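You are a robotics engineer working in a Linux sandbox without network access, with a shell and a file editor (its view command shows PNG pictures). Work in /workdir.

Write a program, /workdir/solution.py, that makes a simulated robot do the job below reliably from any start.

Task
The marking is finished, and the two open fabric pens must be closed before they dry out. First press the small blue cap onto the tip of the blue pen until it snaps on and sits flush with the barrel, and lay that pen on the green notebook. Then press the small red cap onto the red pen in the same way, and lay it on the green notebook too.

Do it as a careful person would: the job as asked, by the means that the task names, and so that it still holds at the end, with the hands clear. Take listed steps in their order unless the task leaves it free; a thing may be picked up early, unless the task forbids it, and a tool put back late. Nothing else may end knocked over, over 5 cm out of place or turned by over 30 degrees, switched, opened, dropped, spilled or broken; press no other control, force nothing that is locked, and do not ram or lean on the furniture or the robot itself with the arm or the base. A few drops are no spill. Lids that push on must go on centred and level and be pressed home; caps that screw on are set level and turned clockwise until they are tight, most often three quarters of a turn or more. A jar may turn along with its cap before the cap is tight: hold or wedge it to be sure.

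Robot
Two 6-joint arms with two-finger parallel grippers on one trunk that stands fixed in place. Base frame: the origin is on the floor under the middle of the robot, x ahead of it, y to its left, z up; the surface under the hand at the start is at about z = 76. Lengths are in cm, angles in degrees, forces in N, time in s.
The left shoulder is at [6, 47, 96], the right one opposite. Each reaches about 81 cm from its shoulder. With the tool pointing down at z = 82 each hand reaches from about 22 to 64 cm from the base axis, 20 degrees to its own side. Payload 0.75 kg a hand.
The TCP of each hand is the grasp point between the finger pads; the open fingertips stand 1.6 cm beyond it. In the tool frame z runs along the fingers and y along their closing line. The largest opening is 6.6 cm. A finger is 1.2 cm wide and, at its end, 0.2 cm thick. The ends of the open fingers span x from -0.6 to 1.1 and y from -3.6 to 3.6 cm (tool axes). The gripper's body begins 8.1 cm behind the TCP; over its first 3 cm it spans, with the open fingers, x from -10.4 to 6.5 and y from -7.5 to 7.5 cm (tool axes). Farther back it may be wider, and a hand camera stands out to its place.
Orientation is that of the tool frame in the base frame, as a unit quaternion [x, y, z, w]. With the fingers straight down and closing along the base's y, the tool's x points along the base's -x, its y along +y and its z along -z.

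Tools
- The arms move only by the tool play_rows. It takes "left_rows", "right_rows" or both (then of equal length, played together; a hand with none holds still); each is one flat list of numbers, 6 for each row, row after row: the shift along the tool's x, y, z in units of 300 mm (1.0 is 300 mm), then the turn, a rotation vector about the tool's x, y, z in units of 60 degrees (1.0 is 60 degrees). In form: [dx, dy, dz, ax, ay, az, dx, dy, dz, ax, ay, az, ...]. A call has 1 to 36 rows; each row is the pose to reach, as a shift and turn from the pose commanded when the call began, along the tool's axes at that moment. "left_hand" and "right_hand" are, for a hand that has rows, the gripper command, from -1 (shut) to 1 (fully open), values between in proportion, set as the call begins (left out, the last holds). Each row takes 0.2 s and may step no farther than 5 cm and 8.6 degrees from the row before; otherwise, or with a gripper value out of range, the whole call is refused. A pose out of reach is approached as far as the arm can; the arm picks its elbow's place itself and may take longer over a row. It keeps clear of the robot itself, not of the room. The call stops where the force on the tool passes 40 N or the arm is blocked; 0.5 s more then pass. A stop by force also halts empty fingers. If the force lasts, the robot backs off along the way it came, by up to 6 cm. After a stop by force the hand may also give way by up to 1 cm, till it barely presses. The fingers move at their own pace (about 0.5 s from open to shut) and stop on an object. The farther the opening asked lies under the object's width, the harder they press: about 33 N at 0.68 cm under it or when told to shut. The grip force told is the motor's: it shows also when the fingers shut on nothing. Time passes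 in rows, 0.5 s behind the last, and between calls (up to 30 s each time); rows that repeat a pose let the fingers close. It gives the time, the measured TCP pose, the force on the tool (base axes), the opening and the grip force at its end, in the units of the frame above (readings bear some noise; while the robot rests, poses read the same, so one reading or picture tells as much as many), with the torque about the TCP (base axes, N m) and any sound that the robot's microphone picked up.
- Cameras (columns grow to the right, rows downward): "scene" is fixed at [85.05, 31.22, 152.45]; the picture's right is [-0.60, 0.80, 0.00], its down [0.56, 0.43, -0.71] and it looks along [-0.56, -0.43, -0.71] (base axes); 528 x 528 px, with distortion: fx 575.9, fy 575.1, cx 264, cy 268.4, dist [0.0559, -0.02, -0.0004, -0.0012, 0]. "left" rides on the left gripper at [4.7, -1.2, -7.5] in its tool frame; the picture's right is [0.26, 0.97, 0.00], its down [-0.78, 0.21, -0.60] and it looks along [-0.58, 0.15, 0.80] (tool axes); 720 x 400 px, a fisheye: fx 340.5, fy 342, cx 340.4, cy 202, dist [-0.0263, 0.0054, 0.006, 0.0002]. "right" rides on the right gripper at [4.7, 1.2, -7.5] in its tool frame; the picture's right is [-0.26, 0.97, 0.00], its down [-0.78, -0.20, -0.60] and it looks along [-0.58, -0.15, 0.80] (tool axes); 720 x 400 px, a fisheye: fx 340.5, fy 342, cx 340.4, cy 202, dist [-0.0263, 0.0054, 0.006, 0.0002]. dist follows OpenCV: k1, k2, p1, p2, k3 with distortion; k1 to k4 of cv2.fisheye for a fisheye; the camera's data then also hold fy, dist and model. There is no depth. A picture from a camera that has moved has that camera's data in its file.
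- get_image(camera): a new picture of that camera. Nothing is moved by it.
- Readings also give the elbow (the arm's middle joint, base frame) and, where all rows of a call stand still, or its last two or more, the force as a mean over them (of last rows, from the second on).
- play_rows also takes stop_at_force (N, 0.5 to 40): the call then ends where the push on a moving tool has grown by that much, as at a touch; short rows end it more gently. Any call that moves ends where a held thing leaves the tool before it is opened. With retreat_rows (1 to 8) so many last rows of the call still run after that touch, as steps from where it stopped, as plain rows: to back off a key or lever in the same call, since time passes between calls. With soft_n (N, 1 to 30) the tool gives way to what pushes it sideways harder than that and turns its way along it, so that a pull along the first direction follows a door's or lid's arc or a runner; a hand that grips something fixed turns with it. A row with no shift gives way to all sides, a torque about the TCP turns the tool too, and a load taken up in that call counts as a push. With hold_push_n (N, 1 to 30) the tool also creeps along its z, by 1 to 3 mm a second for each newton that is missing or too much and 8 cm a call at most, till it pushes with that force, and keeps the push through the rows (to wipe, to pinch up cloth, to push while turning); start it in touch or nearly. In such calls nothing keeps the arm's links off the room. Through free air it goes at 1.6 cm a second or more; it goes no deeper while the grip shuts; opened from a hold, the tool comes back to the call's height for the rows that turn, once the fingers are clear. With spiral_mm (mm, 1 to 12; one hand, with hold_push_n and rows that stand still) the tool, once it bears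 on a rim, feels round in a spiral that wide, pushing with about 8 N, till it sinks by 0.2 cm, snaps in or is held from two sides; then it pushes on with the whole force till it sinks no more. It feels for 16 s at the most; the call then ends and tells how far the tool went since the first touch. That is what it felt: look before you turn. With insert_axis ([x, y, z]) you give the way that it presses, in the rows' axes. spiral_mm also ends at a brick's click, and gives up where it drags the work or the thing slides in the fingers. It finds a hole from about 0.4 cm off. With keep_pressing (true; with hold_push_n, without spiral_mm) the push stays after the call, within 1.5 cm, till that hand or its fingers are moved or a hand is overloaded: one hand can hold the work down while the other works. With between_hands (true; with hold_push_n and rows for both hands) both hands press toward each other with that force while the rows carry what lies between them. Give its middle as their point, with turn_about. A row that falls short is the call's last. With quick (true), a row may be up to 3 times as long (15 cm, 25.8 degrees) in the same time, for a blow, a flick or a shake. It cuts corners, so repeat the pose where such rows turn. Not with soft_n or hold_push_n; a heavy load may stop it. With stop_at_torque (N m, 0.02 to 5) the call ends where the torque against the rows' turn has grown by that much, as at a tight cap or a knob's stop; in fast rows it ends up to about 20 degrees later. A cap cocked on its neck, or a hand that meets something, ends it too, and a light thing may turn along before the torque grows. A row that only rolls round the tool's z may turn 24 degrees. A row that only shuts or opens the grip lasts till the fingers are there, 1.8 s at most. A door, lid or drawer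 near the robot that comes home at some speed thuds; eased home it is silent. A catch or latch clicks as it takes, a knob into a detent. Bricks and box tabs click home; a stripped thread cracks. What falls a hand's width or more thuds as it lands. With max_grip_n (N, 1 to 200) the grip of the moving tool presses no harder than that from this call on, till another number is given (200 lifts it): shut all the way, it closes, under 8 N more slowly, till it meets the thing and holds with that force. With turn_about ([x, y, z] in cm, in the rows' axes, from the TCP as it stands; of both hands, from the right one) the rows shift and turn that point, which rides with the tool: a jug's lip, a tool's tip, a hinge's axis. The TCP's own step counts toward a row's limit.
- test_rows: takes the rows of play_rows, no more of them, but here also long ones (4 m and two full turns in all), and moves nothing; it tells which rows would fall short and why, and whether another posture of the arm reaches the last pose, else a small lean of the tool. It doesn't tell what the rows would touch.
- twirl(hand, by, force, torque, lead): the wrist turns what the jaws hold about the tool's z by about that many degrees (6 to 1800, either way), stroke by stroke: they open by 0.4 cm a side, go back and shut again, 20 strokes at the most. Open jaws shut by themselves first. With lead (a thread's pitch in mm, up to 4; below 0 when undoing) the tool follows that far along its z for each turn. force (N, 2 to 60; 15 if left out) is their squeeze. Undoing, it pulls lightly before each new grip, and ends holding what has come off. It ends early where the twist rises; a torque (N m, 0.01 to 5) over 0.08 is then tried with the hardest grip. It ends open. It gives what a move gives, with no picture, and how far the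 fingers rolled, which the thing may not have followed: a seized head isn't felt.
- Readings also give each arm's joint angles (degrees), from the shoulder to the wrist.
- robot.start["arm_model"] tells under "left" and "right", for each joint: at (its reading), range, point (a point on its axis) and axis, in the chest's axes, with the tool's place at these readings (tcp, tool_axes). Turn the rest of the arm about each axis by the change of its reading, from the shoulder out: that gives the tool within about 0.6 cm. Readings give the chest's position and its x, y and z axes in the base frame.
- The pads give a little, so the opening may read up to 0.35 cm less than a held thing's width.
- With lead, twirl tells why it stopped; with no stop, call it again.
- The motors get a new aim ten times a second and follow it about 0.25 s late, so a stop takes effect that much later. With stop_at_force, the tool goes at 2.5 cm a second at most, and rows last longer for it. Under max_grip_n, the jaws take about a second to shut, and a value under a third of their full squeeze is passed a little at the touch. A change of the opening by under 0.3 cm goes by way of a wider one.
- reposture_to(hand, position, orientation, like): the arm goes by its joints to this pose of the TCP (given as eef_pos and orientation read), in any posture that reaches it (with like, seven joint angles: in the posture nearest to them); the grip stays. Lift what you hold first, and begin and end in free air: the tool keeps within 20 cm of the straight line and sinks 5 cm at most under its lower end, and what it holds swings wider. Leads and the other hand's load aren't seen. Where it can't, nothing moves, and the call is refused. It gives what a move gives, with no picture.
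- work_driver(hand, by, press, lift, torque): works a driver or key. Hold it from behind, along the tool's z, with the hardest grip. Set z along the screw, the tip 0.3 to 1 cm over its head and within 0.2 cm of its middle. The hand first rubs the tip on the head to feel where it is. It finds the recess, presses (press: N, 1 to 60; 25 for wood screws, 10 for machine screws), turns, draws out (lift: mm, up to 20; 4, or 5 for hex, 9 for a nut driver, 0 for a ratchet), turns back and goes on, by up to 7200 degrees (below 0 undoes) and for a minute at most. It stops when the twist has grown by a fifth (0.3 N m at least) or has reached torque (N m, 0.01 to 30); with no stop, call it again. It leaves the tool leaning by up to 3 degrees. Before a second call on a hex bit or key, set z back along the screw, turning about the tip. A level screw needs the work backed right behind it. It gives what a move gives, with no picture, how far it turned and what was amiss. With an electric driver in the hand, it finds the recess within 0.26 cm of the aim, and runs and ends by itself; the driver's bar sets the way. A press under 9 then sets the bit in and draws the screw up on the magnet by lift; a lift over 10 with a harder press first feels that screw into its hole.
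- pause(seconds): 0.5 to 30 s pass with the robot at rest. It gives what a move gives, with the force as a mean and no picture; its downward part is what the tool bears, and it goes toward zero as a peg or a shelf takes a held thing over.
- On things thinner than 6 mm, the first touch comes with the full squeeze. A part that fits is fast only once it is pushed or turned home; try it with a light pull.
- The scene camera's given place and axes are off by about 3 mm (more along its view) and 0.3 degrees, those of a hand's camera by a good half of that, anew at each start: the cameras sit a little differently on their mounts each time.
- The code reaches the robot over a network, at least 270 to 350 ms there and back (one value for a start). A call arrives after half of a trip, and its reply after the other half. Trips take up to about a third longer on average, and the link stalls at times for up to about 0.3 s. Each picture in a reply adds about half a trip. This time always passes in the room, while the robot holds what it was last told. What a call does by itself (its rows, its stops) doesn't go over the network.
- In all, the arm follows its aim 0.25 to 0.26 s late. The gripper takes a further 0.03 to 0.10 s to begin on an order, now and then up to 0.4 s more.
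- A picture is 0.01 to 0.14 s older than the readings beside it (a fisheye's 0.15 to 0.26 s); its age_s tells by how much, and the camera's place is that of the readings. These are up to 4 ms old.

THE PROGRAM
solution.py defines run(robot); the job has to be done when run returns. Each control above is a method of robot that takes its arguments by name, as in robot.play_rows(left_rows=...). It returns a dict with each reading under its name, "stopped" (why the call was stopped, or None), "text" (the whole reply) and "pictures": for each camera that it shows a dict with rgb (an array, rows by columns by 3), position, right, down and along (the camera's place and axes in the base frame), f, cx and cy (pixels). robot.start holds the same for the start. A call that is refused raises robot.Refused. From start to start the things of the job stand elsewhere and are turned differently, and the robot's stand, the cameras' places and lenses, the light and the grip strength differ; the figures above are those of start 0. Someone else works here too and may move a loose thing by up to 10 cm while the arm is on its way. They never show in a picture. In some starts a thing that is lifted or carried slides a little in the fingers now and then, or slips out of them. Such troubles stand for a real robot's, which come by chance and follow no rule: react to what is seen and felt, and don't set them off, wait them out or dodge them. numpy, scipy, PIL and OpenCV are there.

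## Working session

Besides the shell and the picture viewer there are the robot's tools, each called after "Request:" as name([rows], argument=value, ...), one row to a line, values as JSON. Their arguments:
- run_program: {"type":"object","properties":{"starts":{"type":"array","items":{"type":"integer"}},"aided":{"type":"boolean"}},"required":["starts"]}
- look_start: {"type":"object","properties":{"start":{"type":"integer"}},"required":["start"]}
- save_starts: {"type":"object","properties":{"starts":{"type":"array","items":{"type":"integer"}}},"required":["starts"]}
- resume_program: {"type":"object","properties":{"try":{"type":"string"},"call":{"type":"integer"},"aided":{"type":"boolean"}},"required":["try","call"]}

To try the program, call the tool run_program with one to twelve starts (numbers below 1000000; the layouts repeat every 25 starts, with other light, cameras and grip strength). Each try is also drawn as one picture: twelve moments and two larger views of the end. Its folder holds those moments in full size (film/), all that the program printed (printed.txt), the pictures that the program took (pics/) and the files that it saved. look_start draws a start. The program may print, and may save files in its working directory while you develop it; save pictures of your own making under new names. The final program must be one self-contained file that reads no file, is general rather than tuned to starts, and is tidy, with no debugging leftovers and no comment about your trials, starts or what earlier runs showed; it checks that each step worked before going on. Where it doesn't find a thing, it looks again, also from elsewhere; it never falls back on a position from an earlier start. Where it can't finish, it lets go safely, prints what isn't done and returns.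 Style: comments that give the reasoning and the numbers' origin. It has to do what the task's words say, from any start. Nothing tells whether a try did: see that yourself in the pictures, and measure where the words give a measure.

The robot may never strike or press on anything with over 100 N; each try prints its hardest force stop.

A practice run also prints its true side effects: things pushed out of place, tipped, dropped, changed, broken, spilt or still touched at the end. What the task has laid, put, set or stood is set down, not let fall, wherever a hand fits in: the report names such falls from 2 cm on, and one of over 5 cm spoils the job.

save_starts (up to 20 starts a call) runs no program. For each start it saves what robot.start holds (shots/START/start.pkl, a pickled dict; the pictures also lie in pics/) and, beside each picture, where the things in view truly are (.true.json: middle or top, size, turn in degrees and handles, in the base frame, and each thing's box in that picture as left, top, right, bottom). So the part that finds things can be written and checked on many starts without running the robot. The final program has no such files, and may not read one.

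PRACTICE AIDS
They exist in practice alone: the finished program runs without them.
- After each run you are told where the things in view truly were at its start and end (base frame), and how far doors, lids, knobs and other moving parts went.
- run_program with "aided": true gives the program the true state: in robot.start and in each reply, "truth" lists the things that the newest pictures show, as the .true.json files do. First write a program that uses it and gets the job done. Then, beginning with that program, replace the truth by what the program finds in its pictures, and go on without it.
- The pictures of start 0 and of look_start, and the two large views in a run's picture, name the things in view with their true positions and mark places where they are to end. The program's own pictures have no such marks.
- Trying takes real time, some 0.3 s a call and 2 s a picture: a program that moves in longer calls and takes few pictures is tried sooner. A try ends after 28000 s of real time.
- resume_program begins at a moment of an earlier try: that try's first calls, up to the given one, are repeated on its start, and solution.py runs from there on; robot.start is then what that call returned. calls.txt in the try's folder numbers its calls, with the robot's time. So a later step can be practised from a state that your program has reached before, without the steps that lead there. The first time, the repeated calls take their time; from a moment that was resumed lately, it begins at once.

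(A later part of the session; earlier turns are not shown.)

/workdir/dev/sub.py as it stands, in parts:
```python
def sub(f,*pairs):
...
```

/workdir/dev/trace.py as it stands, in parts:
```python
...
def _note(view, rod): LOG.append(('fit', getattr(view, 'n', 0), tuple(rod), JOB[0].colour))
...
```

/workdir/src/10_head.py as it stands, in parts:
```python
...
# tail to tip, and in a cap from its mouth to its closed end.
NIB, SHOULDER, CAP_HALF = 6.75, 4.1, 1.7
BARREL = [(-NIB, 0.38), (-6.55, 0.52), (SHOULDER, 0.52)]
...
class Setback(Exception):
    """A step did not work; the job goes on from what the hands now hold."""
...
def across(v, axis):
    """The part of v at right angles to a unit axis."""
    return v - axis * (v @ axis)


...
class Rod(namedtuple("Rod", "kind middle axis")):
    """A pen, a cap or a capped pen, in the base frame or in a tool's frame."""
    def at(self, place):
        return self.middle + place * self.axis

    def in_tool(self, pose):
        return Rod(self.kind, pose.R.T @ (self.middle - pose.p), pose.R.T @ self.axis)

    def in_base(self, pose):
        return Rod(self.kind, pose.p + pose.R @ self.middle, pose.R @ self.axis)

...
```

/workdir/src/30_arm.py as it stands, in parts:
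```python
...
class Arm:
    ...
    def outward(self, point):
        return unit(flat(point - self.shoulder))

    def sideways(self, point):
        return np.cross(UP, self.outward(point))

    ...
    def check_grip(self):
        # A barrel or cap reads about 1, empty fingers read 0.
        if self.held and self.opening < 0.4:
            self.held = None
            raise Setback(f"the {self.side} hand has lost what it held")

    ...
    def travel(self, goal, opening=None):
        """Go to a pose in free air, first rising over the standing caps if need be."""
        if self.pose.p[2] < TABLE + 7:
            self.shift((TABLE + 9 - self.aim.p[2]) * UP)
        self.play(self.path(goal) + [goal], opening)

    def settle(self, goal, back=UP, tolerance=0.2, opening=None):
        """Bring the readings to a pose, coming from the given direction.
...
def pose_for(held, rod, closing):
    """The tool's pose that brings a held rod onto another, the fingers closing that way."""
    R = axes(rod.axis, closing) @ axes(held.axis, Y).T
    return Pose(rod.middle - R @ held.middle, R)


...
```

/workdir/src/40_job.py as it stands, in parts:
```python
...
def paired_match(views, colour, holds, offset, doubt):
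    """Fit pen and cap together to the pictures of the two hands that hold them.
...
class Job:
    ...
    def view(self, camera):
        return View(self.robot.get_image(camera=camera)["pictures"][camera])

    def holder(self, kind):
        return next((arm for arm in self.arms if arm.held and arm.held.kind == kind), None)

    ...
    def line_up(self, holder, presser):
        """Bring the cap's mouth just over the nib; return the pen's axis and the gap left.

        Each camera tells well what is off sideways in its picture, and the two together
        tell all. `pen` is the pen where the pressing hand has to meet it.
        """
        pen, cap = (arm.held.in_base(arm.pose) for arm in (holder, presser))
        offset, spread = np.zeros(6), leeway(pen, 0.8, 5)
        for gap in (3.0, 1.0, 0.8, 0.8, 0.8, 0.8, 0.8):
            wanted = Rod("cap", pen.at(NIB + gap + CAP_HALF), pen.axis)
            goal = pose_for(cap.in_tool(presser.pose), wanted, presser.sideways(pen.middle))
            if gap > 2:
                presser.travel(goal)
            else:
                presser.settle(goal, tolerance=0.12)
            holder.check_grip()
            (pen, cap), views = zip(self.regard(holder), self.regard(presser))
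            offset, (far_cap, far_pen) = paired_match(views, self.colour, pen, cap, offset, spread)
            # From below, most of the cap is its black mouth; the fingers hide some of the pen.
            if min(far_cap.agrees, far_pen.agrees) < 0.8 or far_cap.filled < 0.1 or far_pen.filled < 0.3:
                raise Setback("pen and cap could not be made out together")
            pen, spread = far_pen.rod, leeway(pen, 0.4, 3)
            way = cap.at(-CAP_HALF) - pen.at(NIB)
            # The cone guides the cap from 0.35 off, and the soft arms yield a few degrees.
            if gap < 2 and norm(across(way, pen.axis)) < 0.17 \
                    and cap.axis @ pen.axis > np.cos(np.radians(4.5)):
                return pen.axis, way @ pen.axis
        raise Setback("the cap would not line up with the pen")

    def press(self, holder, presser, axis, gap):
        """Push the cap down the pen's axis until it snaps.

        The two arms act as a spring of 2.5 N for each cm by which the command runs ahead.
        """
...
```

```bash
cd /workdir && cat dev/trace.py && cat dev/t_pair.py && cat dev/mock.py && cat dev/sub.py dev/fits.py dev/draw.py dev/calls.py dev/build.sh; ls runs runs/*
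```

```text
# ---- development tracing (not part of the final program)
import pickle, traceback, functools
np.set_printoptions(precision=2, suppress=True, linewidth=200)
import builtins, sys
OUT = []
def print(*a):
    OUT.append(' '.join(map(str, a)))
    if 'V' in globals() or not (OUT[-1][0].isdigit() or OUT[-1].startswith('      TRUE') or 'heard: snap' in OUT[-1]): builtins.print(NOW['n'], OUT[-1][:600 if 'Traceback' not in OUT[-1] else None])
LOG = []; NOW = {'t': 0, 'n': 0}
def _show(x):
    if isinstance(x, Arm): return x.side
    if isinstance(x, Match): return f'{_show(x.rod)} a{x.agrees:.2f} f{x.filled:.2f} c{x.cost:.1f}'
    if isinstance(x, Rod): return f'{x.kind}{x.middle}{x.axis}'
    if isinstance(x, Pose): return f'P{x.p}z{x.R[:,2]}x{x.R[:,0]}'
    if isinstance(x, View): return f'view{getattr(x,"n",0)}'
    if isinstance(x, (Job, Evidence)): return ''
    if isinstance(x, np.ndarray): return str(x) if x.size < 7 else ''
    if isinstance(x, (list, tuple)): return '[' + ', '.join(map(_show, x)) + ']'
    if isinstance(x, float): return f'{x:.2f}'
    return str(x)
def _note(view, rod): LOG.append(('fit', getattr(view, 'n', 0), tuple(rod), JOB[0].colour))
def _trace(owner, name):
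    f = owner[name] if isinstance(owner, dict) else getattr(owner, name)
    @functools.wraps(f)
    def g(*a, **k):
        try: r = f(*a, **k)
        except Exception as e:
            print(f"{NOW['n']} {NOW['t']:.0f}s {name}", *map(_show, a), 'RAISED', repr(e)); raise
        extra = ''; shown = a; res = r
        arms = [x for x in a if isinstance(x, Arm)]
        if name == 'grip': extra = ' held ' + ' '.join(_show(x.held) + f' w{x.opening}' for x in arms)
        if name in ('settle', 'lower'): extra = f' at {arms[0].pose.p} lead {arms[0].lead}'; shown = a[:2]
        if name == 'held_match':
            _note(a[0], r[0].rod); shown = [a[0], a[2]]; res = [r[0]._replace(rod=r[0].rod.in_tool(a[3])), r[1]]; extra = f'gain {LAST[-2].cost - LAST[-1].cost:.1f}'
        if name == 'paired_match':
            cap, pen = a[3], r[1][1].rod; way = cap.at(-CAP_HALF) - pen.at(NIB); shown = []; res = r[0]
            extra = ' '.join(f'a{m.agrees:.2f} f{m.filled:.2f}' for m in r[1]) + f' OFF {across(way, pen.axis)} gap {way@pen.axis:.2f} ang {np.degrees(cap.axis-pen.axis)}'
            for v, m in zip(a[0], r[1]): _note(v, m.rod)
        if name == 'sight': extra = f'a{LAST[-1].agrees:.2f} f{LAST[-1].filled:.2f}'; LOG.append(('fit', NOW['n'], tuple(r), a[0].colour))
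        if name == 'resting_rods' and r and JOB[0]: _note(a[0], r[0])
        if name == 'find_book': extra = f'{a[0].book.middle} {a[0].book.size}'
        print(f"{NOW['n']} {NOW['t']:.0f}s {name}", *map(_show, shown), '->', _show(res), extra)
        return r
    if isinstance(owner, dict): owner[name] = g
    else: setattr(owner, name, g)
for _n in ('held_match', 'paired_match', 'resting_rods'): _trace(globals(), _n)
for _n in ('settle', 'lower', 'grip'): _trace(Arm, _n)
for _n in ('find_book', 'sight', 'press', 'hand_over', 'laying_pose', 'lies_on_book', 'put_back', 'overlook'): _trace(Job, _n)
_locate = locate; LAST = []
def locate(*a, **k):
    LAST.append(_locate(*a, **k)); return LAST[-1]
_view = Job.view
JOB = [None]
def _view2(self, camera):
    JOB[0] = self; v = _view(self, camera); v.n = NOW['n']; return v
Job.view = _view2
class Spy:
    def __init__(s, r):
        s.r = r; s.start = r.start; s.Refused = r.Refused; s.last = None
        LOG.append(('call', 0, 'start', dict(r.start)))
    def __getattr__(s, name):
        def call(**k):
            rep = getattr(s.r, name)(**k); NOW['n'] += 1; NOW['t'] = rep.get('t', NOW['t'])
            LOG.append(('call', NOW['n'], name, dict(rep)))
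            t = [l for l in rep['text'].split('\n') if not l.startswith(('left_', 'right_', 'chest', 't:', 'left joints', 'right joints', 'taken'))]
            if t: print('   !!', NOW['n'], t)
            if name == 'get_image' and 'truth' in rep:
                now = [(o['name'][:7], o['centre'], o.get('yaw'), o.get('tilt')) for o in rep['truth'] if 'pen' in o['name'] or 'note' in o['name']]
                new = [o for o in now if o not in (s.last or [])]; s.last = (s.last or []) + new
                if new: print('      TRUE', new)
            return rep
        return call
_run = run
def run(robot):
    try: _run(Spy(robot))
    except Exception: print(traceback.format_exc())
    if 'V' not in globals(): pickle.dump(LOG, open('log.pkl', 'wb')); open('trace.txt', 'w').write('\n'.join(OUT) + '\n')
"""python3 dev/t_pair.py run_start[:calls to draw] ...: redo the mating fits of logged runs"""
import glob,re,sys
for f in sorted(glob.glob('src/*.py'))+['dev/draw.py']: exec(open(f).read())
ims=[]
def rod(s):
    k,a,b=re.match(r'([a-z]+)\[([^]]*)\]\[([^]]*)\]',s).groups(); return Rod(k,np.array(a.split(),float),unit(np.array(b.split(),float)))
for a in sys.argv[1:]:
    run,_,want=a.partition(':'); want=[int(w) for w in want.split(',') if w]; L,C=load(run); n,s=run.split('_'); d=f'runs/{int(n):03d}_start{s}/'
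    H={}; off=None; prev=-9; cnt=0
    for l in open(glob.glob(d+'trace.txt')[0] if glob.glob(d+'trace.txt') else d+'printed.txt'):
        if ' grip ' in l and ' held ' in l: r=rod(l.split(' held ')[1]); H[r.kind]=r,l.split()[3]; cnt=0
        if 'resting_rods' in l: col=l.split()[4]
        if 'paired_match' not in l: continue
        n=int(l.split()[0]); cnt+=1
        if cnt>5 or want and n>max(want): continue
        if n-prev>7: off=np.zeros(6)
        prev=n; t=time.time(); vs=[viewof(C[n-1]),viewof(C[n])]; holds=[(H[k][0],posof(C[n],H[k][1])) for k in('pen','cap')]
        off,cap,fc,fp=paired_match(vs,col,holds,off,.4 if off.any() else 1.4)
        way=cap.at(-CAP_HALF)-fp.rod.at(NIB); T=sorted([np.array(o['centre']) for o in C[n]['truth'] if 'pen' in o['name'] and o['centre'][2]>80],key=lambda p:p[2]); ct=cap.in_tool(holds[1][1])
        print(run,n,f'{time.time()-t:.1f}s',off[:5],f'{fc.agrees:.2f} {fc.filled:.2f} {fp.agrees:.2f} {fp.filled:.2f}',across(way,fp.rod.axis)[:2],f'gap {way@fp.rod.axis:.2f}/{norm(T[-1]-T[0])-8.45:.2f}',np.degrees(cap.axis-fp.rod.axis)[:2].round(1),f'piv {np.degrees(ct.axis[0]-holds[1][0].axis[0]):.0f}','WAS',re.sub(' +',' ',l.split('OFF')[1].strip()))
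        if n in want: ims+=[strip(vs[0],col,[fc.rod],f'{run}:{n-1}',1.2),strip(vs[1],col,[cap,fp.rod],str(n),1.2)]
if ims: mont(ims,min(10,len(ims)),'/tmp/m.png')
"""Kinematic mock for logic tests: python3 dev/mock.py start [trouble seed]"""
import glob,sys
for f in sorted(glob.glob('src/*.py')): exec(open(f).read())
import pickle,json,os
V=os.environ.get('V')
if V: exec(open('dev/trace.py').read())
np.set_printoptions(precision=2,suppress=True,linewidth=200)
class Mock:
    class Refused(Exception): pass
    def __init__(s,n,seed=None):
        s.start=st=pickle.load(open(f'shots/{n}/start.pkl','rb')); T=json.load(open(f'shots/{n}/pics/000_scene.true.json'))['things']
        s.rng=None if seed is None else np.random.default_rng(seed)
        s.cmd={h:Pose(np.array(st[h+'_eef_pos']),Rotation.from_quat(st[h+'_orientation']).as_matrix()) for h in('left','right')}; s.pose=dict(s.cmd)
        s.mount={h:(s.pose[h].R.T@(View(st['pictures'][h]).eye-s.pose[h].p),s.pose[h].R.T@View(st['pictures'][h]).R) for h in s.cmd}
        s.w={h:6.6 for h in s.cmd}; s.held={h:None for h in s.cmd}; s.o={}; s.t=0; s.pics=0; s.calls=0
        for c in('blue','red'):
            t=[t for t in T if c in t['name']][0]; a=np.radians(t['yaw']+90); s.o[c,'pen']=Rod('pen',np.array(t['centre']),np.array([np.cos(a),np.sin(a),0]))
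        for c,t in zip(('red','blue'),sorted([t for t in T if 'cap' in t['name']],key=lambda t:t['centre'][0])): s.o[c,'cap']=Rod('cap',np.array(t['centre']),UP)
        t=[t for t in T if t['name']=='notebook'][0]; s.book=Book(np.array(t['centre']),turn((t['yaw']+90)*UP),BOOK_SIZE); s.rays={}; s.n=n
        if s.rng: s.events={int(k):s.rng.choice(['drop','move','slide']) for k in s.rng.integers(2,170,3)}
        else: s.events={}
    def ground(s,p): return BOOK_TOP if s.book.margins(p[None])[0]>0 else TABLE
    def drop(s,k,far):
        r=s.o[k]; m=r.middle.copy(); ax=r.axis
        if far: m[:2]+=s.rng.normal(size=2)*4; ax=turn(s.rng.uniform(0,360)*UP)@X
        stands=r.kind=='cap' and ax[2]>.9
        m[2]=s.ground(m)+(1.7 if stands else .55)
        if not far and r.middle[2]-m[2]>1: print('FELL',k,r.middle[2]-m[2])
        s.o[k]=Rod(r.kind,m,UP if stands else unit(flat(ax)))
    def play_rows(s,**k):
        h='left' if 'left_rows' in k else 'right'; o='left' if h=='right' else 'right'; rows=np.reshape(k[h+'_rows'],(-1,6)); p,R=prev=s.cmd[h]; rep={'stopped':None,'text':'t:'}; s.calls+=1
        assert 1<=len(rows)<=36
        arm=Arm(s,s.start,h)
        for r in rows:
            c=Pose(p+R@r[:3]*30,R@turn(r[3:]*60))
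            if np.linalg.norm(c.p-prev.p)>5 or np.linalg.norm(turn_vector(prev.R.T@c.R))>8.6: raise RuntimeError(('step',c.p-prev.p,turn_vector(prev.R.T@c.R)))
            w=arm.wrist(c); st=arm.forearm(c)[1]
            if st>59 or st<17 or not -105<w[1]<126 or abs(w[2])>175 and abs(w[1])>4 or np.abs(w-arm.wrist(prev)).max()>30 and abs(w[1])>4 and abs(arm.wrist(prev)[1])>4: print('KIN',s.calls,h,c.p,w,arm.wrist(prev),st)
            prev=c
        s.cmd[h]=c; s.t+=.2*len(rows)+.85
        low=min((c.p+c.R@[x,y,1.6])[2] for x in(-.4,.9) for y in(-.7,.7)); s.pose[h]=c=c.shifted(UP*max(0,s.ground(c.p)-low))
        if s.held[h]:
            key,r=s.held[h]; s.o[key]=r.in_base(c)
            pen=s.o.get((key[0],'pen'))
            if key[1]=='cap':
                d=s.o[key].at(-CAP_HALF)-pen.at(SHOULDER)
                if np.linalg.norm(across(d,pen.axis))<.35 and -1<d@pen.axis<0:
                    rep['heard']='snap'; del s.o[key]; s.o[key[0],'pen']=pen._replace(kind='capped'); s.held[h]=None; s.held[o]=(s.held[o][0],s.held[o][1]._replace(kind='capped'))
        if h+'_hand' in k:
            w=3.3*(k[h+'_hand']+1); s.w[h]=w
            if w<.5:
                for key,r in s.o.items():
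                    t=r.in_tool(c); sp=np.linspace(*t.spine()[[0,-1]],80)
                    if np.any((abs(sp[:,0]-.25)<.6)&(abs(sp[:,1])<1.4)&(sp[:,2]<1.55)&(sp[:,2]>-1)): s.held[h]=key,Rod(r.kind,across(t.middle,Y),unit(across(t.axis,Y))); s.w[h]=.9
            elif s.held[h]:
                key=s.held[h][0]; s.held[h]=None
                if not(s.held[o] and s.held[o][0]==key): s.drop(key,False)
        e=s.events.pop(s.calls,None)
        if e in('drop','slide'):
            if s.held[h] and len(rows)>3 and h+'_hand' not in k and not (s.n==5 and e=='drop'):
                print('EVENT',e,s.calls,h,s.held[h][0],end=' ')
                key=s.held[h][0]
                if e=='drop': s.drop(key,True); s.held[h]=None; s.w[h]=0; rep['stopped']='left the hand'
                else: r=s.held[h][1]; s.held[h]=key,r._replace(middle=r.middle-.5*r.axis)
                print(s.o[key].middle,s.o[key].axis)
            else: s.events[s.calls+1]=e
        elif e=='move':
            d=turn(s.rng.uniform(0,360)*UP)@X*s.rng.uniform(3,10); free=[k for k,r in s.o.items() if r.middle[2]<78 and r.kind!='capped' and all(not x or x[0]!=k for x in s.held.values())]; i=s.rng.integers(len(free)+1)
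            if i<len(free):
                if s.book.margins(s.o[free[i]].spine()+d).max()<-1: s.o[free[i]]=s.o[free[i]].changed(np.r_[d,0,0,0]); print('EVENT move',s.calls,free[i],d)
            elif not any(r.kind=='capped' and r.middle[2]<79 for r in s.o.values()) and d[0]>0: s.book=s.book._replace(middle=s.book.middle+d); print('EVENT book',s.calls,d)
        for a in s.cmd: rep.update({a+'_eef_pos':list(s.pose[a].p),a+'_orientation':Rotation.from_matrix(s.pose[a].R).as_quat(),a+'_grip_width':s.w[a]})
        rep['t']=s.t; return rep
    def get_image(s,camera):
        pic=dict(s.start['pictures'][camera]); s.pics+=1; s.t+=.5
        if camera!='scene':
            P=s.pose[camera]; e,R=s.mount[camera]; pic['position']=P.p+P.R@e; pic['right'],pic['down'],pic['along']=(P.R@R).T
        v=View(pic); H,W=v.rgb.shape[:2]
        if camera not in s.rays: yy,xx=np.mgrid[:H,:W]; s.rays[camera]=v.rays(np.c_[xx.ravel(),yy.ravel()])@v.R
        rays=s.rays[camera]@v.R.T; im=np.full((H*W,3),90,np.uint8)
        im[(rays[:,2]<0)&(s.book.margins(v.eye+rays*((BOOK_TOP-v.eye[2])/rays[:,2:]))>0)]=(110,200,110)
        for (c,_),r in sorted(s.o.items(),key=lambda kv:-np.linalg.norm(kv[1].middle-v.eye)):
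            d=r.spine()-v.eye; n=np.linalg.norm(d,axis=1); i=np.flatnonzero((rays@(d/n[:,None]).T>np.cos(1.1/n)).any(1))
            if len(i): im[i[clearance(v.eye,rays[i],r)<0]]=(40,70,170) if c=='blue' else (220,50,50)
            if len(i) and r.kind=='cap' and (v.eye-r.at(-1.7))@r.axis<0: im[i[clearance(v.eye,rays[i],r,[MOUTH])<-.03]]=10
        pic['rgb']=im.reshape(H,W,3); return {'pictures':{camera:pic},'text':'taken','stopped':None}
if __name__=='__main__':
  for a in sys.argv[1:]:
    m=Mock(*map(int,a.split(':'))); print('=====',a); run(m)
    ok=len(m.o)==2 and all(m.book.margins(r.spine()).min()>0 and r.middle[2]<78.2 for r in m.o.values())
    print('OK' if ok else 'FAILED',f't {m.t:.0f} calls {m.calls} pics {m.pics}',[round(float(m.book.margins(r.spine()).min()),1) for r in m.o.values()])
def sub(f,*pairs):
    f={'h':'src/10_head.py','v':'src/20_vision.py','a':'src/30_arm.py','j':'src/40_job.py'}.get(f,f); s=open(f).read()
    for a,b in zip(pairs[::2],pairs[1::2]):
        if isinstance(a,tuple):
            assert s.count(a[0])==1,(f,a,s.count(a[0])); i=s.index(a[0]); j=s.index(a[1],i+1); s=s[:i]+b+s[j:]
        else:
            assert s.count(a)==1,(f,a,s.count(a)); s=s.replace(a,b)
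    open(f,'w').write(s)
"""python3 dev/fits.py run:call,call ...: overlay the logged fits"""
import glob,sys
for f in ('src/10_head.py','src/20_vision.py','dev/draw.py'): exec(open(f).read())
ims=[]; N=sum(a.count(',')+1 for a in sys.argv[1:])
for a in sys.argv[1:]:
    run,want=a.split(':'); L,C=load(run); want=list(map(int,want.split(','))); F={}
    for e in L:
        if e[0]=='fit' and e[1] in want: F.setdefault(e[1],(e[3],[]))[1].append(Rod(*e[2]))
    ims+=[strip(viewof(C[n]),c,r,f'{run}:{n}',2 if N<6 else 1.5 if N<8 else 1.2) for n,(c,r) in F.items()]
mont(ims,min(9,len(ims)),'/tmp/m.png')
import sys; sys.path.insert(0,'dev'); from mont import mont
import pickle,json,time,glob
np.set_printoptions(precision=2,suppress=True,linewidth=160)
def draw(v,col,rods,box=None,k=3,pad=12):
    H,W=v.rgb.shape[:2]
    if box is None:
        uv=np.vstack([v.project(r.spine()) for r in rods]); pad+=int(.7*v.f/min(np.linalg.norm(r.middle-v.eye) for r in rods))
        box=[*(uv.min(0)-pad),*(uv.max(0)+pad)]
    x0,y0,x1,y1=[int(np.clip(b,l,m)) for b,l,m in zip(box,(0,0,20,20),(W-20,H-20,W,H))]
    im=cv2.resize(v.rgb[y0:y1,x0:x1,::-1],None,fx=k,fy=k,interpolation=cv2.INTER_CUBIC)
    yy,xx=np.mgrid[:im.shape[0],:im.shape[1]]; px=np.c_[(xx.ravel()+.5)/k-.5+x0,(yy.ravel()+.5)/k-.5+y0]; rays=v.rays(px)
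    for r in rods:
        m=((clearance(v.eye,rays,r)<0)&~((r.kind=='cap' and (v.eye-r.at(-1.7))@r.axis<0)&(clearance(v.eye,rays,r,[MOUTH])<-.02))).reshape(im.shape[:2]).astype(np.uint8)
        cv2.drawContours(im,cv2.findContours(m,cv2.RETR_LIST,cv2.CHAIN_APPROX_NONE)[0],-1,(0,255,255),1)
    for o in v.outlines(col):
        for p in o[::2]:
            x,y=((p-[x0,y0]+.5)*k).astype(int)
            if 0<=x<im.shape[1] and 0<=y<im.shape[0]: im[y,x]=(0,255,0) if col!='green' else (255,0,255)
    return im

def shows(v,p): return np.all((p>1)&(p<np.array(v.rgb.shape[1::-1])-2),axis=1)
def strip(v,col,rods,label,k=1.5):
    uv=np.vstack([v.project(r.spine()) for r in rods]); cx=int(np.clip(np.median(uv[shows(v,uv),0]) if shows(v,uv).any() else 360,80,640))
    im=draw(v,col,rods,(cx-80,0,cx+80,400),k=k); cv2.putText(im,label,(4,20),0,.7,(255,0,255),2); return im
def load(n):
    n,_,s=str(n).partition('_'); d=glob.glob(f'runs/{int(n):03d}_start{s or "*"}')[0]; L=pickle.load(open(d+'/log.pkl','rb')); calls={}; last={}
    for e in L:
        if e[0]=='call': last={**last,**e[3]}; calls[e[1]]=last
    return L,calls
def posof(r,h): return Pose(np.array(r[h+'_eef_pos']),Rotation.from_quat(r[h+'_orientation']).as_matrix())
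def viewof(r): return View(list(r['pictures'].values())[0])
"""python3 dev/calls.py run side a b"""
import glob,sys
for f in ('src/10_head.py','src/20_vision.py','dev/draw.py'): exec(open(f).read())
L,C=load(sys.argv[1]); h=sys.argv[2]
for a,b in zip(sys.argv[3::2],sys.argv[4::2]):
  for e in L:
    if e[0]=='call' and int(a)<=e[1]<=int(b) and e[2]!='get_image':
        r=e[3]; print(e[1],r['t'],np.array(r[h+'_eef_pos']),'F',np.array(r[h+'_force']),'w',r[h+'_grip_width'],r[h+'_finger_force'],np.array(r[h+'_joint angles']),r.get('heard',''),r['stopped'] or '')
  print()
#!/bin/sh
# build.sh [dev]: join the sources into solution.py (dev: with tracing)
cd /workdir && cat src/*.py > solution.py && [ "$1" = dev ] && cat dev/trace.py >> solution.py
python3 -m py_compile solution.py && rm -rf __pycache__ && wc -l solution.py
runs:
003_start0
004_start0
005_start0
006_start0
007_start25
008_start0
009_start0
009_start1
010_start2
010_start3
010_start4
010_start5
010_start6
010_start7

runs/003_start0:
calls.txt
film
film.png
log.pkl
pics
printed.txt
solution.py

runs/004_start0:
calls.txt
film
film.png
log.pkl
pics
printed.txt
solution.py

runs/005_start0:
calls.txt
film
film.png
log.pkl
pics
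printed.txt
solution.py

runs/006_start0:
calls.txt
film
film.png
log.pkl
pics
printed.txt
solution.py

runs/007_start25:
calls.txt
film
film.png
log.pkl
pics
printed.txt
solution.py

runs/008_start0:
calls.txt
film
film.png
log.pkl
pics
printed.txt
solution.py

runs/009_start0:
calls.txt
film
film.png
log.pkl
pics
printed.txt
solution.py

runs/009_start1:
calls.txt
film
film.png
log.pkl
pics
printed.txt
solution.py

runs/010_start2:
calls.txt
film
film.png
log.pkl
pics
printed.txt
solution.py
trace.txt

runs/010_start3:
calls.txt
film
film.png
log.pkl
pics
printed.txt
solution.py
trace.txt

runs/010_start4:
calls.txt
film
film.png
log.pkl
pics
printed.txt
solution.py
trace.txt

runs/010_start5:
calls.txt
film
film.png
log.pkl
pics
printed.txt
solution.py
trace.txt

runs/010_start6:
calls.txt
film
film.png
log.pkl
pics
printed.txt
solution.py
trace.txt

runs/010_start7:
calls.txt
film
film.png
log.pkl
pics
printed.txt
solution.py
trace.txt
```

```bash
cd /workdir && cat > /tmp/ed.py <<'EOF'
exec(open('dev/sub.py').read())
s=open('src/10_head.py').read().replace('0.57','CAP_RADIUS').replace('NIB, SHOULDER, CAP_HALF = 6.75, 4.1, 1.7','NIB, SHOULDER, CAP_HALF, CAP_RADIUS = 6.75, 4.1, 1.7, 0.62'); open('src/10_head.py','w').write(s)
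sub('j',('        pen, cap = (arm.held.in_base(arm.pose) for arm in (holder, presser))\n        offset, spread','        raise Setback("the cap would not line up'),
'''        pen, cap = (arm.held.in_base(arm.pose) for arm in (holder, presser))
        offset, located = np.zeros(6), False
        for _ in range(8):
            # Until both cameras have shown the other hand's part, the cap stays well clear,
            # and to the side where neither it nor the holder's finger blocks a view.
            aside = 1.2 * pen.axis if located else 3 * pen.axis + 1.5 * presser.outward(pen.middle)
            wanted = Rod("cap", pen.at(NIB + CAP_HALF) + aside, pen.axis)
            goal = pose_for(cap.in_tool(presser.pose), wanted, presser.sideways(pen.middle))
            if located:
                presser.settle(goal, tolerance=0.12)
            else:
                presser.travel(goal)
            holder.check_grip()
            views = [self.view(arm.side) for arm in (holder, presser)]
            holds = [(arm.held, arm.pose) for arm in (holder, presser)]
            offset, cap, far_cap, far_pen = paired_match(
                views, self.colour, holds, offset, doubt=0.4 if located else 1.4)
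            if far_pen.agrees < 0.7 or far_pen.filled < 0.35:
                raise Setback("the pen does not show below the cap")
            # From below, about half of the cap is its black mouth.
            pen, located = far_pen.rod, far_cap.agrees > 0.8 and far_cap.filled > 0.2
            way = cap.at(-CAP_HALF) - pen.at(NIB)
            # The cone guides the cap from 0.35 off, and the soft arms yield a few degrees.
            if located and norm(across(way, pen.axis)) < 0.17 \\
                    and cap.axis @ pen.axis > np.cos(np.radians(4.5)):
                return pen.axis, way @ pen.axis
''')
sub('dev/trace.py',("            cap, pen = a[3], r[1][1].rod;","        if name == 'sight'"),
'''            cap, pen = r[1], r[3].rod; way = cap.at(-CAP_HALF) - pen.at(NIB); shown = [a[4] if len(a) > 4 else k['doubt']]; res = r[0]
            extra = ' '.join(f'a{m.agrees:.2f} f{m.filled:.2f}' for m in r[2:]) + f' OFF {across(way, pen.axis)} gap {way@pen.axis:.2f} ang {np.degrees(cap.axis-pen.axis)}'
            for v, m in zip(a[0], r[2:]): _note(v, m.rod)
            _note(a[0][1], cap)
''')
EOF
python3 /tmp/ed.py && time python3 dev/t_pair.py 9_0 10_4 10_2 10_3 10_5 && grep -h "held_match" runs/010_start[467]/trace.txt | cut -c1-260 | head -60
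```

```text
9_0 30 1.3s [ 0.32  0.34 -0.58 -0.04 -0.01] 0.98 0.44 0.98 0.78 [-0.19 -0.45] gap 2.39/2.05 [5.2 0.7] piv -1 WAS [-0.16 -0.42 -0. ] gap 2.41 ang [4.83 0.12 0.1 ]
9_0 34 1.0s [ 0.09  0.5  -0.73 -0.07  0.03] 0.99 0.50 1.00 0.79 [0.12 0.1 ] gap 0.96/0.46 [1.6 1.9] piv -3 WAS [0.16 0.15 0.01] gap 0.85 ang [ 0. -0.06 0. ]
9_0 37 1.0s [ 0.03  0.61 -0.8  -0.08  0.04] 0.98 0.50 1.00 0.78 [-0.02 -0.14] gap 0.93/0.35 [2.4 2.3] piv -4 WAS [-0.06 -0.11 -0. ] gap 0.69 ang [ 0.12 -0.11 0.01]
9_0 117 1.4s [ 0.24  0.22 -0.62 -0.06  0.01] 0.98 0.52 0.98 0.83 [-0.2  0.2] gap 2.37/1.85 [5.3 3. ] piv -3 WAS [-0.12 0.32 -0. ] gap 2.01 ang [3.52 1.46 0.08]
9_0 122 1.1s [ 0.1   0.31 -0.57 -0.07  0.03] 0.99 0.54 1.00 0.83 [ 0.03 -0.  ] gap 1.22/0.75 [2.  1.5] piv -2 WAS [-0.05 0.02 -0. ] gap 1.02 ang [ 0.45 -0.13 0.02]
10_4 34 1.3s [ 0.35  0.59 -0.12 -0.18  0.04] 0.97 0.49 0.84 0.88 [ 0.51 -0.75] gap 2.12/1.27 [12.1 -4.6] piv 1 WAS [ 0.45 -0.74 0.22] gap 2.20 ang [11.51 -9.41 1.84]
10_4 38 1.0s [ 0.36  0.71  0.28 -0.22  0.15] 0.98 0.49 0.99 0.74 [ 0.17 -0.04] gap 0.70/-0.22 [ 1.1 -0.4] piv 1 WAS [ 0.23 -0.45 0.19] gap -1.19 ang [ 6.09 -3.88 2.42]
10_4 43 1.0s [ 0.51  0.61  0.42 -0.2   0.14] 0.97 0.49 0.93 0.64 [-0.48  0.74] gap 2.56/1.28 [-5.4  4.1] piv -1 WAS [-0.47 0.75 -0.24] gap 2.14 ang [-6.93 2.02 -2.43]
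10_4 46 1.0s [ 0.27  0.61  0.42 -0.18  0.15] 0.99 0.47 0.99 0.69 [0.25 0.08] gap 0.97/0.11 [0.3 1.6] piv -2 WAS [0.22 0.09 0.03] gap 0.56 ang [-0.81 0.32 -0.23]
10_4 51 1.0s [ 0.35  0.58  0.36 -0.17  0.15] 0.98 0.50 0.98 0.69 [ 0.09 -0.01] gap 1.55/0.52 [0.6 1.8] piv -2 WAS [0.07 0. 0.01] gap 1.11 ang [-0.47 0.42 -0.18]
10_4 154 1.4s [ 0.52  0.32  0.12 -0.17  0.05] 0.98 0.58 0.79 0.88 [0.22 0.13] gap 1.99/1.16 [10.1 -1.4] piv 0 WAS [0.19 0.26 0. ] gap 1.45 ang [ 6.98 -4.03 0.55]
10_4 160 1.1s [ 0.35  0.35  0.41 -0.14  0.12] 0.98 0.67 1.00 0.78 [ 0.04 -0.14] gap 0.95/0.26 [3.3 2.7] piv -4 WAS [ 0.05 -0.04 0.01] gap 0.74 ang [0.91 0.29 0.08]
10_2 32 1.4s [ 1.8   0.98 -0.45  0.03  0.05] 0.00 0.00 0.98 0.69 [-1.59 -1.15] gap 2.55/2.14 [ 1.3 -4.7] piv -1 WAS [-0.19 0.13 -0.02] gap 2.73 ang [6.91 1.12 0.16]
10_2 42 1.4s [ 1.71  0.78 -0.24  0.03  0.03] 0.00 0.00 0.98 0.72 [-1.51 -1.18] gap 3.58/3.45 [ 0.6 -5.4] piv -1 WAS [-1.16 -0.93 0.03] gap 3.50 ang [ 2.42 -3.45 0.16]
10_2 52 1.3s [ 1.69  0.83 -0.48  0.03  0.05] 0.00 0.00 0.97 0.74 [-1.48 -1.2 ] gap 3.97/3.56 [ 0.1 -6.7] piv 0 WAS [-1.34 -1.25 0.04] gap 3.42 ang [12.34 6.63 -1.77]
10_2 62 1.3s [ 2.05  1.13 -0.74  0.    0.02] 0.00 0.00 0.99 0.78 [-1.25 -1.26] gap 4.73/4.04 [ -9.1 -16.8] piv 0 WAS [-1.05 -1.12 0.01] gap 3.45 ang [ 1.88 -4.39 0.13]
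10_2 72 1.3s [ 2.07  1.19 -0.72 -0.    0.02] 0.00 0.00 0.99 0.79 [-1.3  -1.21] gap 4.34/3.74 [ -8.3 -16.8] piv -0 WAS [-1.11 -1. 0.01] gap 2.97 ang [ 2.34 -4.28 0.16]
10_3 32 1.4s [0.62 0.73 0.03 0.06 0.02] 0.98 0.42 0.99 0.80 [-0.59 -0.18] gap 2.12/1.66 [-1.4  3.1] piv -2 WAS [-0.67 -0.62 0.02] gap 2.48 ang [11.67 16.44 -4.02]
10_3 35 1.0s [ 0.85  0.54  0.24  0.02 -0.04] 0.99 0.55 1.00 0.82 [0.08 0.74] gap 0.60/0.18 [-12.2 -12.9] piv -0 WAS [-0.27 0.17 0.01] gap 0.51 ang [2.34 3.06 0.01]
10_3 39 1.0s [ 0.98  0.57  0.27 -0.   -0.08] 0.99 0.57 0.99 0.82 [0.37 0.51] gap 0.93/0.46 [-12.9 -14.8] piv -0 WAS [-0. -0.02 -0. ] gap 0.49 ang [0.81 0.58 0.05]
10_3 62 1.4s [ 0.91  0.91 -0.34 -0.04 -0.04] 0.97 0.42 0.93 0.87 [-0.01  0.13] gap 4.41/3.36 [-11.8 -12.7] piv 0 WAS [-0.5 -0.42 -0.04] gap 3.89 ang [1.11 2.19 0.12]
10_3 65 1.1s [ 0.96  0.65 -0.1  -0.05 -0.06] 0.99 0.50 0.96 0.87 [0.52 0.98] gap 1.21/0.72 [-12.9 -13.9] piv 0 WAS [0.09 0.43 0.04] gap 0.71 ang [-0.24 0.85 0.05]
10_5 41 1.3s [ 2.25  1.71 -0.13 -0.    0.01] 0.00 0.00 0.96 0.66 [-1.99 -2.2 ] gap 3.33/4.12 [ 0.  -4.2] piv 1 WAS [-0.88 -1.15 -0.1 ] gap 3.77 ang [ 4.17 -0.29 0.23]
10_5 51 1.4s [ 1.7   0.72 -0.33 -0.04 -0.08] 0.00 0.00 0.96 0.61 [-1.28 -0.67] gap 3.75/4.07 [1.7 0.3] piv 2 WAS [-1.15 -0.91 -0.01] gap 3.71 ang [-0.23 -1.47 -0.01]
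10_5 61 1.3s [ 1.69  0.82 -0.42 -0.04 -0.09] 0.00 0.00 0.96 0.66 [-1.32 -0.92] gap 4.00/4.20 [ 2.4 -0.5] piv 2 WAS [-1.33 -0.95 -0.02] gap 3.71 ang [ 0.52 -1.1 0. ]
10_5 71 1.2s [ 1.69  0.83 -0.5  -0.05 -0.08] 0.00 0.00 0.96 0.62 [-1.24 -1.07] gap 4.07/4.22 [3.  0.9] piv 1 WAS [-1.23 -1.05 -0.01] gap 3.70 ang [-0.44 -0.91 -0.01]
10_5 81 1.3s [ 1.7   0.87 -0.61 -0.05 -0.09] 0.00 0.00 0.96 0.65 [-1.19 -1.07] gap 4.06/4.01 [3.1 0.8] piv 2 WAS [-1.24 -1.04 -0.02] gap 3.52 ang [ 0.36 -0.14 0. ]
27 38s held_match view27 cap[0.21 0.   1.54][ 0.01  0.   -1.  ] -> [cap[ 0.17 -0.09  1.51][ 0.03  0.   -1.  ] a0.99 f0.86 c46.8, False] gain 0.3
29 41s held_match view29 pen[2.12 0.   0.77][-1.  0.  0.] -> [pen[ 2.22 -0.04  0.8 ][-1.    0.    0.01] a1.00 f0.96 c88.0, False] gain 0.4
33 50s held_match view33 pen[2.12 0.   0.77][-1.  0.  0.] -> [pen[ 2.08 -0.2   0.95][-1.    0.01 -0.03] a0.99 f0.79 c82.2, False] gain 2.3
34 50s held_match view34 cap[0.21 0.   1.54][ 0.01  0.   -1.  ] -> [cap[ 0.26 -0.1   1.55][ 0. -0. -1.] a0.82 f0.80 c81.1, False] gain 3.6
37 56s held_match view37 pen[2.12 0.   0.77][-1.  0.  0.] -> [pen[ 0.24 -0.13  1.36][-0.95 -0.   -0.3 ] a0.98 f0.78 c75.5, True] gain 5.6
38 56s held_match view38 cap[0.21 0.   1.54][ 0.01  0.   -1.  ] -> [cap[ 0.31 -0.1   1.58][-0. -0. -1.] a0.84 f0.83 c70.3, False] gain 1.7
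42 65s held_match view42 pen[ 0.24 -0.13  1.36][-0.95 -0.   -0.3 ] -> [pen[ 1.82 -0.11  1.91][-0.99 -0.   -0.17] a1.00 f0.87 c96.9, True] gain 17.7
43 65s held_match view43 cap[0.21 0.   1.54][ 0.01  0.   -1.  ] -> [cap[ 0.22 -0.12  1.67][ 0.04  0.   -1.  ] a0.86 f0.77 c52.9, False] gain 1.3
45 68s held_match view45 pen[ 1.82 -0.11  1.91][-0.99 -0.   -0.17] -> [pen[ 1.76 -0.09  1.94][-0.98 -0.   -0.18] a0.96 f0.87 c85.2, False] gain 0.3
46 68s held_match view46 cap[0.21 0.   1.54][ 0.01  0.   -1.  ] -> [cap[ 0.31 -0.05  1.68][ 0.01 -0.   -1.  ] a0.83 f0.82 c74.9, False] gain 1.4
50 77s held_match view50 pen[ 1.82 -0.11  1.91][-0.99 -0.   -0.17] -> [pen[ 1.81 -0.11  1.96][-0.98 -0.   -0.17] a0.98 f0.88 c78.7, False] gain 0.1
51 77s held_match view51 cap[0.21 0.   1.54][ 0.01  0.   -1.  ] -> [cap[ 0.31 -0.09  1.68][ 0.01 -0.   -1.  ] a0.84 f0.83 c68.8, False] gain 1.2
67 97s held_match view67 capped[ 1.82 -0.11  1.91][-0.99 -0.   -0.17] -> [capped[ 1.66 -0.03  1.88][-0.98 -0.   -0.18] a1.00 f0.84 c84.9, False] gain 1.0
81 128s held_match view81 capped[-1.65  0.    1.18][-0.94  0.    0.34] -> [capped[-1.62 -0.21  1.36][-0.91  0.    0.41] a1.00 f0.80 c63.5, False] gain 3.1
147 216s held_match view147 cap[0.17 0.   1.36][ 0.01  0.   -1.  ] -> [cap[ 0.15 -0.12  1.3 ][ 0.02  0.   -1.  ] a0.99 f0.89 c60.2, False] gain 0.2
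149 219s held_match view149 pen[2.24 0.   0.72][-1.    0.    0.01] -> [pen[ 2.28 -0.06  0.74][-1.    0.    0.01] a1.00 f0.98 c36.9, False] gain 0.1
153 228s held_match view153 pen[2.24 0.   0.72][-1.    0.    0.01] -> [pen[ 2.29 -0.25  0.8 ][-1. -0.  0.] a0.97 f0.96 c67.0, False] gain 0.2
154 228s held_match view154 cap[0.17 0.   1.36][ 0.01  0.   -1.  ] -> [cap[ 0.18 -0.12  1.41][ 0.01  0.   -1.  ] a0.84 f0.87 c57.0, False] gain -0.2
159 240s held_match view159 pen[2.24 0.   0.72][-1.    0.    0.01] -> [pen[ 2.28 -0.2   0.79][-1. -0.  0.] a0.94 f0.95 c60.0, False] gain 0.4
160 240s held_match view160 cap[0.17 0.   1.36][ 0.01  0.   -1.  ] -> [cap[ 0.2  -0.1   1.35][ 0. -0. -1.] a0.85 f0.89 c50.2, False] gain 0.4
179 263s held_match view179 capped[2.24 0.   0.72][-1.    0.    0.01] -> [capped[ 2.32 -0.18  0.78][-1.    0.    0.02] a0.98 f0.91 c62.0, False] gain 0.4
192 292s held_match view192 capped[-1.35  0.    1.18][-0.94  0.    0.35] -> [capped[-1.36 -0.07  1.32][-0.94 -0.01  0.33] a1.00 f0.85 c37.9, False] gain 0.5
230 340s held_match view230 capped[-1.13  0.    2.04][-0.88  0.    0.48] -> [capped[-1.09 -0.18  1.96][-0.86 -0.    0.51] a0.98 f0.90 c31.2, False] gain 0.8
35 56s held_match view35 cap[0.3  0.   1.51][ 0.03  0.   -1.  ] -> [cap[ 0.33 -0.07  1.54][ 0.03  0.   -1.  ] a0.99 f0.95 c36.2, False] gain 0.0
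37 59s held_match view37 pen[2.03 0.   1.02][-1.  0. -0.] -> [pen[ 1.96 -0.18  1.09][-1.   -0.   -0.01] a1.00 f0.96 c33.4, False] gain 0.3
40 65s held_match view40 pen[2.03 0.   1.02][-1.  0. -0.] -> [pen[ 2.09 -0.19  1.18][-1. -0. -0.] a1.00 f0.72 c63.8, False] gain 0.1
41 65s held_match view41 cap[0.3  0.   1.51][ 0.03  0.   -1.  ] -> [cap[ 0.35 -0.07  1.59][ 0.03  0.   -1.  ] a1.00 f0.93 c30.2, False] gain 0.2
44 72s held_match view44 pen[2.03 0.   1.02][-1.  0. -0.] -> [pen[ 2.05 -0.21  1.17][-1.   -0.   -0.01] a0.97 f0.73 c80.0, False] gain -0.5
45 72s held_match view45 cap[0.3  0.   1.51][ 0.03  0.   -1.  ] -> [cap[ 0.38 -0.06  1.54][ 0. -0. -1.] a0.86 f0.92 c41.3, False] gain 4.0
63 95s held_match view63 capped[2.03 0.   1.02][-1.  0. -0.] -> [capped[ 2.   -0.18  1.19][-1.  0. -0.] a1.00 f0.64 c83.2, False] gain 0.1
76 125s held_match view76 capped[-1.47  0.    1.09][-0.94  0.    0.35] -> [capped[-1.51 -0.11  1.02][-0.94 -0.01  0.34] a1.00 f0.78 c69.7, False] gain 0.0
135 213s held_match view135 cap[0.09 0.   1.35][ 0.02  0.   -1.  ] -> [cap[ 0.13 -0.01  1.39][ 0.03  0.   -1.  ] a0.95 f0.93 c37.9, False] gain 0.2
137 216s held_match view137 pen[2.05 0.   0.12][-1.    0.    0.06] -> [pen[ 2.1  -0.34  0.23][-1.   -0.    0.05] a0.99 f0.91 c50.6, False] gain 0.1
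140 223s held_match view140 pen[2.05 0.   0.12][-1.    0.    0.06] -> [pen[ 2.19 -0.32  0.31][-1.    0.    0.05] a0.99 f0.83 c55.1, False] gain 1.6
141 223s held_match view141 cap[0.09 0.   1.35][ 0.02  0.   -1.  ] -> [cap[ 0.13 -0.02  1.42][ 0.03  0.   -1.  ] a0.98 f0.92 c22.7, False] gain 0.3
146 234s held_match view146 pen[2.05 0.   0.12][-1.    0.    0.06] -> [pen[ 2.15 -0.28  0.31][-1.    0.    0.05] a0.95 f0.84 c70.7, False] gain 2.7
147 234s held_match view147 cap[0.09 0.   1.35][ 0.02  0.   -1.  ] -> [cap[0.2  0.05 1.41][ 0. -0. -1.] a0.84 f0.89 c33.8, False] gain 0.8
151 243s held_match view151 pen[2.05 0.   0.12][-1.    0.    0.06] -> [pen[ 2.16 -0.3   0.31][-1.    0.    0.05] a0.95 f0.83 c65.1, False] gain 2.5
152 243s held_match view152 cap[0.09 0.   1.35][ 0.02  0.   -1.  ] -> [cap[0.22 0.03 1.43][-0. -0. -1.] a0.84 f0.89 c31.6, False] gain 1.9
169 266s held_match view169 capped[2.05 0.   0.12][-1.    0.    0.06] -> [capped[ 2.17 -0.29  0.28][-1.   -0.    0.05] a0.93 f0.75 c94.1, False] gain 0.9
182 296s held_match view182 capped[-1.46  0.    1.09][-0.94  0.    0.35] -> [capped[-1.63 -0.05  1.19][-0.95 -0.01  0.32] a0.98 f0.86 c46.6, False] gain 1.4
33 49s held_match view33 cap[0.43 0.   1.56][ 0.02  0.   -1.  ] -> [cap[ 0.39 -0.1   1.51][ 0.03  0.   -1.  ] a0.99 f0.92 c33.6, False] gain 0.1
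35 52s held_match view35 pen[1.92 0.   1.07][-1.    0.    0.02] -> [pen[ 1.85 -0.01  1.03][-1.   -0.    0.02] a1.00 f0.98 c99.1, False] gain 0.2
39 62s held_match view39 pen[1.92 0.   1.07][-1.    0.    0.02] -> [pen[ 1.89 -0.09  1.17][-1.   -0.    0.01] a1.00 f0.85 c65.1, False] gain 0.3
40 62s held_match view40 cap[0.43 0.   1.56][ 0.02  0.   -1.  ] -> [cap[ 0.41 -0.09  1.62][ 0.04  0.   -1.  ] a1.00 f0.91 c19.5, False] gain 0.3
43 68s held_match view43 pen[1.92 0.   1.07][-1.    0.    0.02] -> [pen[ 1.86 -0.06  1.16][-1.   -0.    0.01] a0.98 f0.85 c84.9, False] gain 0.2
44 68s held_match view44 cap[0.43 0.   1.56][ 0.02  0.   -1.  ] -> [cap[ 0.5  -0.07  1.61][ 0.01 -0.   -1.  ] a0.84 f0.91 c55.4, False] gain 2.6
62 91s held_match view62 capped[1.92 0.   1.07][-1.    0.    0.02] -> [capped[ 1.87 -0.07  1.15][-1.   -0.    0.01] a1.00 f0.79 c81.2, False] gain 0.1
75 119s held_match view75 capped[-1.53  0.    1.38][-0.94  0.    0.35] -> [capped[-1.21 -0.12  1.3 ][-0.94  0.01  0.35] a1.00 f0.78 c73.1, False] gain 2.7
125 189s held_match view125 cap[0.31 0.   1.58][ 0.02  0.   -1.  ] -> [cap[ 0.33 -0.11  1.61][ 0.02  0.   -1.  ] a0.99 f0.93 c18.7, False] gain 0.0
127 192s held_match view127 pen[2.03 0.   1.09][-1.    0.    0.01] -> [pen[ 2.   -0.08  1.09][-1.   -0.01  0.01] a1.00 f0.98 c82.5, False] gain 0.2
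130 198s held_match view130 pen[2.03 0.   1.09][-1.    0.    0.01] -> [pen[ 1.99 -0.04  1.15][-1.   -0.01  0.01] a1.00 f0.89 c60.6, False] gain 0.1
131 198s held_match view131 cap[0.31 0.   1.58][ 0.02  0.   -1.  ] -> [cap[ 0.35 -0.1   1.73][ 0.04  0.   -1.  ] a0.99 f0.91 c31.7, False] gain 0.7
134 205s held_match view134 pen[2.03 0.   1.09][-1.    0.    0.01] -> [pen[ 1.98 -0.05  1.14][-1.   -0.01  0.01] a0.98 f0.88 c80.4, False] gain 0.2
135 205s held_match view135 cap[0.31 0.   1.58][ 0.02  0.   -1.  ] -> [cap[ 0.43 -0.08  1.72][ 0.01 -0.   -1.  ] a0.83 f0.90 c43.8, False] gain 3.3
154 228s held_match view154 capped[2.03 0.   1.09][-1.    0.    0.01] -> [capped[ 2.04 -0.03  1.13][-1.   -0.    0.01] a1.00 f0.83 c74.3, False] gain 0.0
166 255s held_match view166 capped[-1.39  0.    1.47][-0.94  0.    0.34] -> [capped[-1.21 -0.08  1.49][-0.94 -0.    0.35] a1.00 f0.85 c87.1, False] gain 0.6
real	0m33.150s
user	0m33.156s
sys	0m0.180s
```

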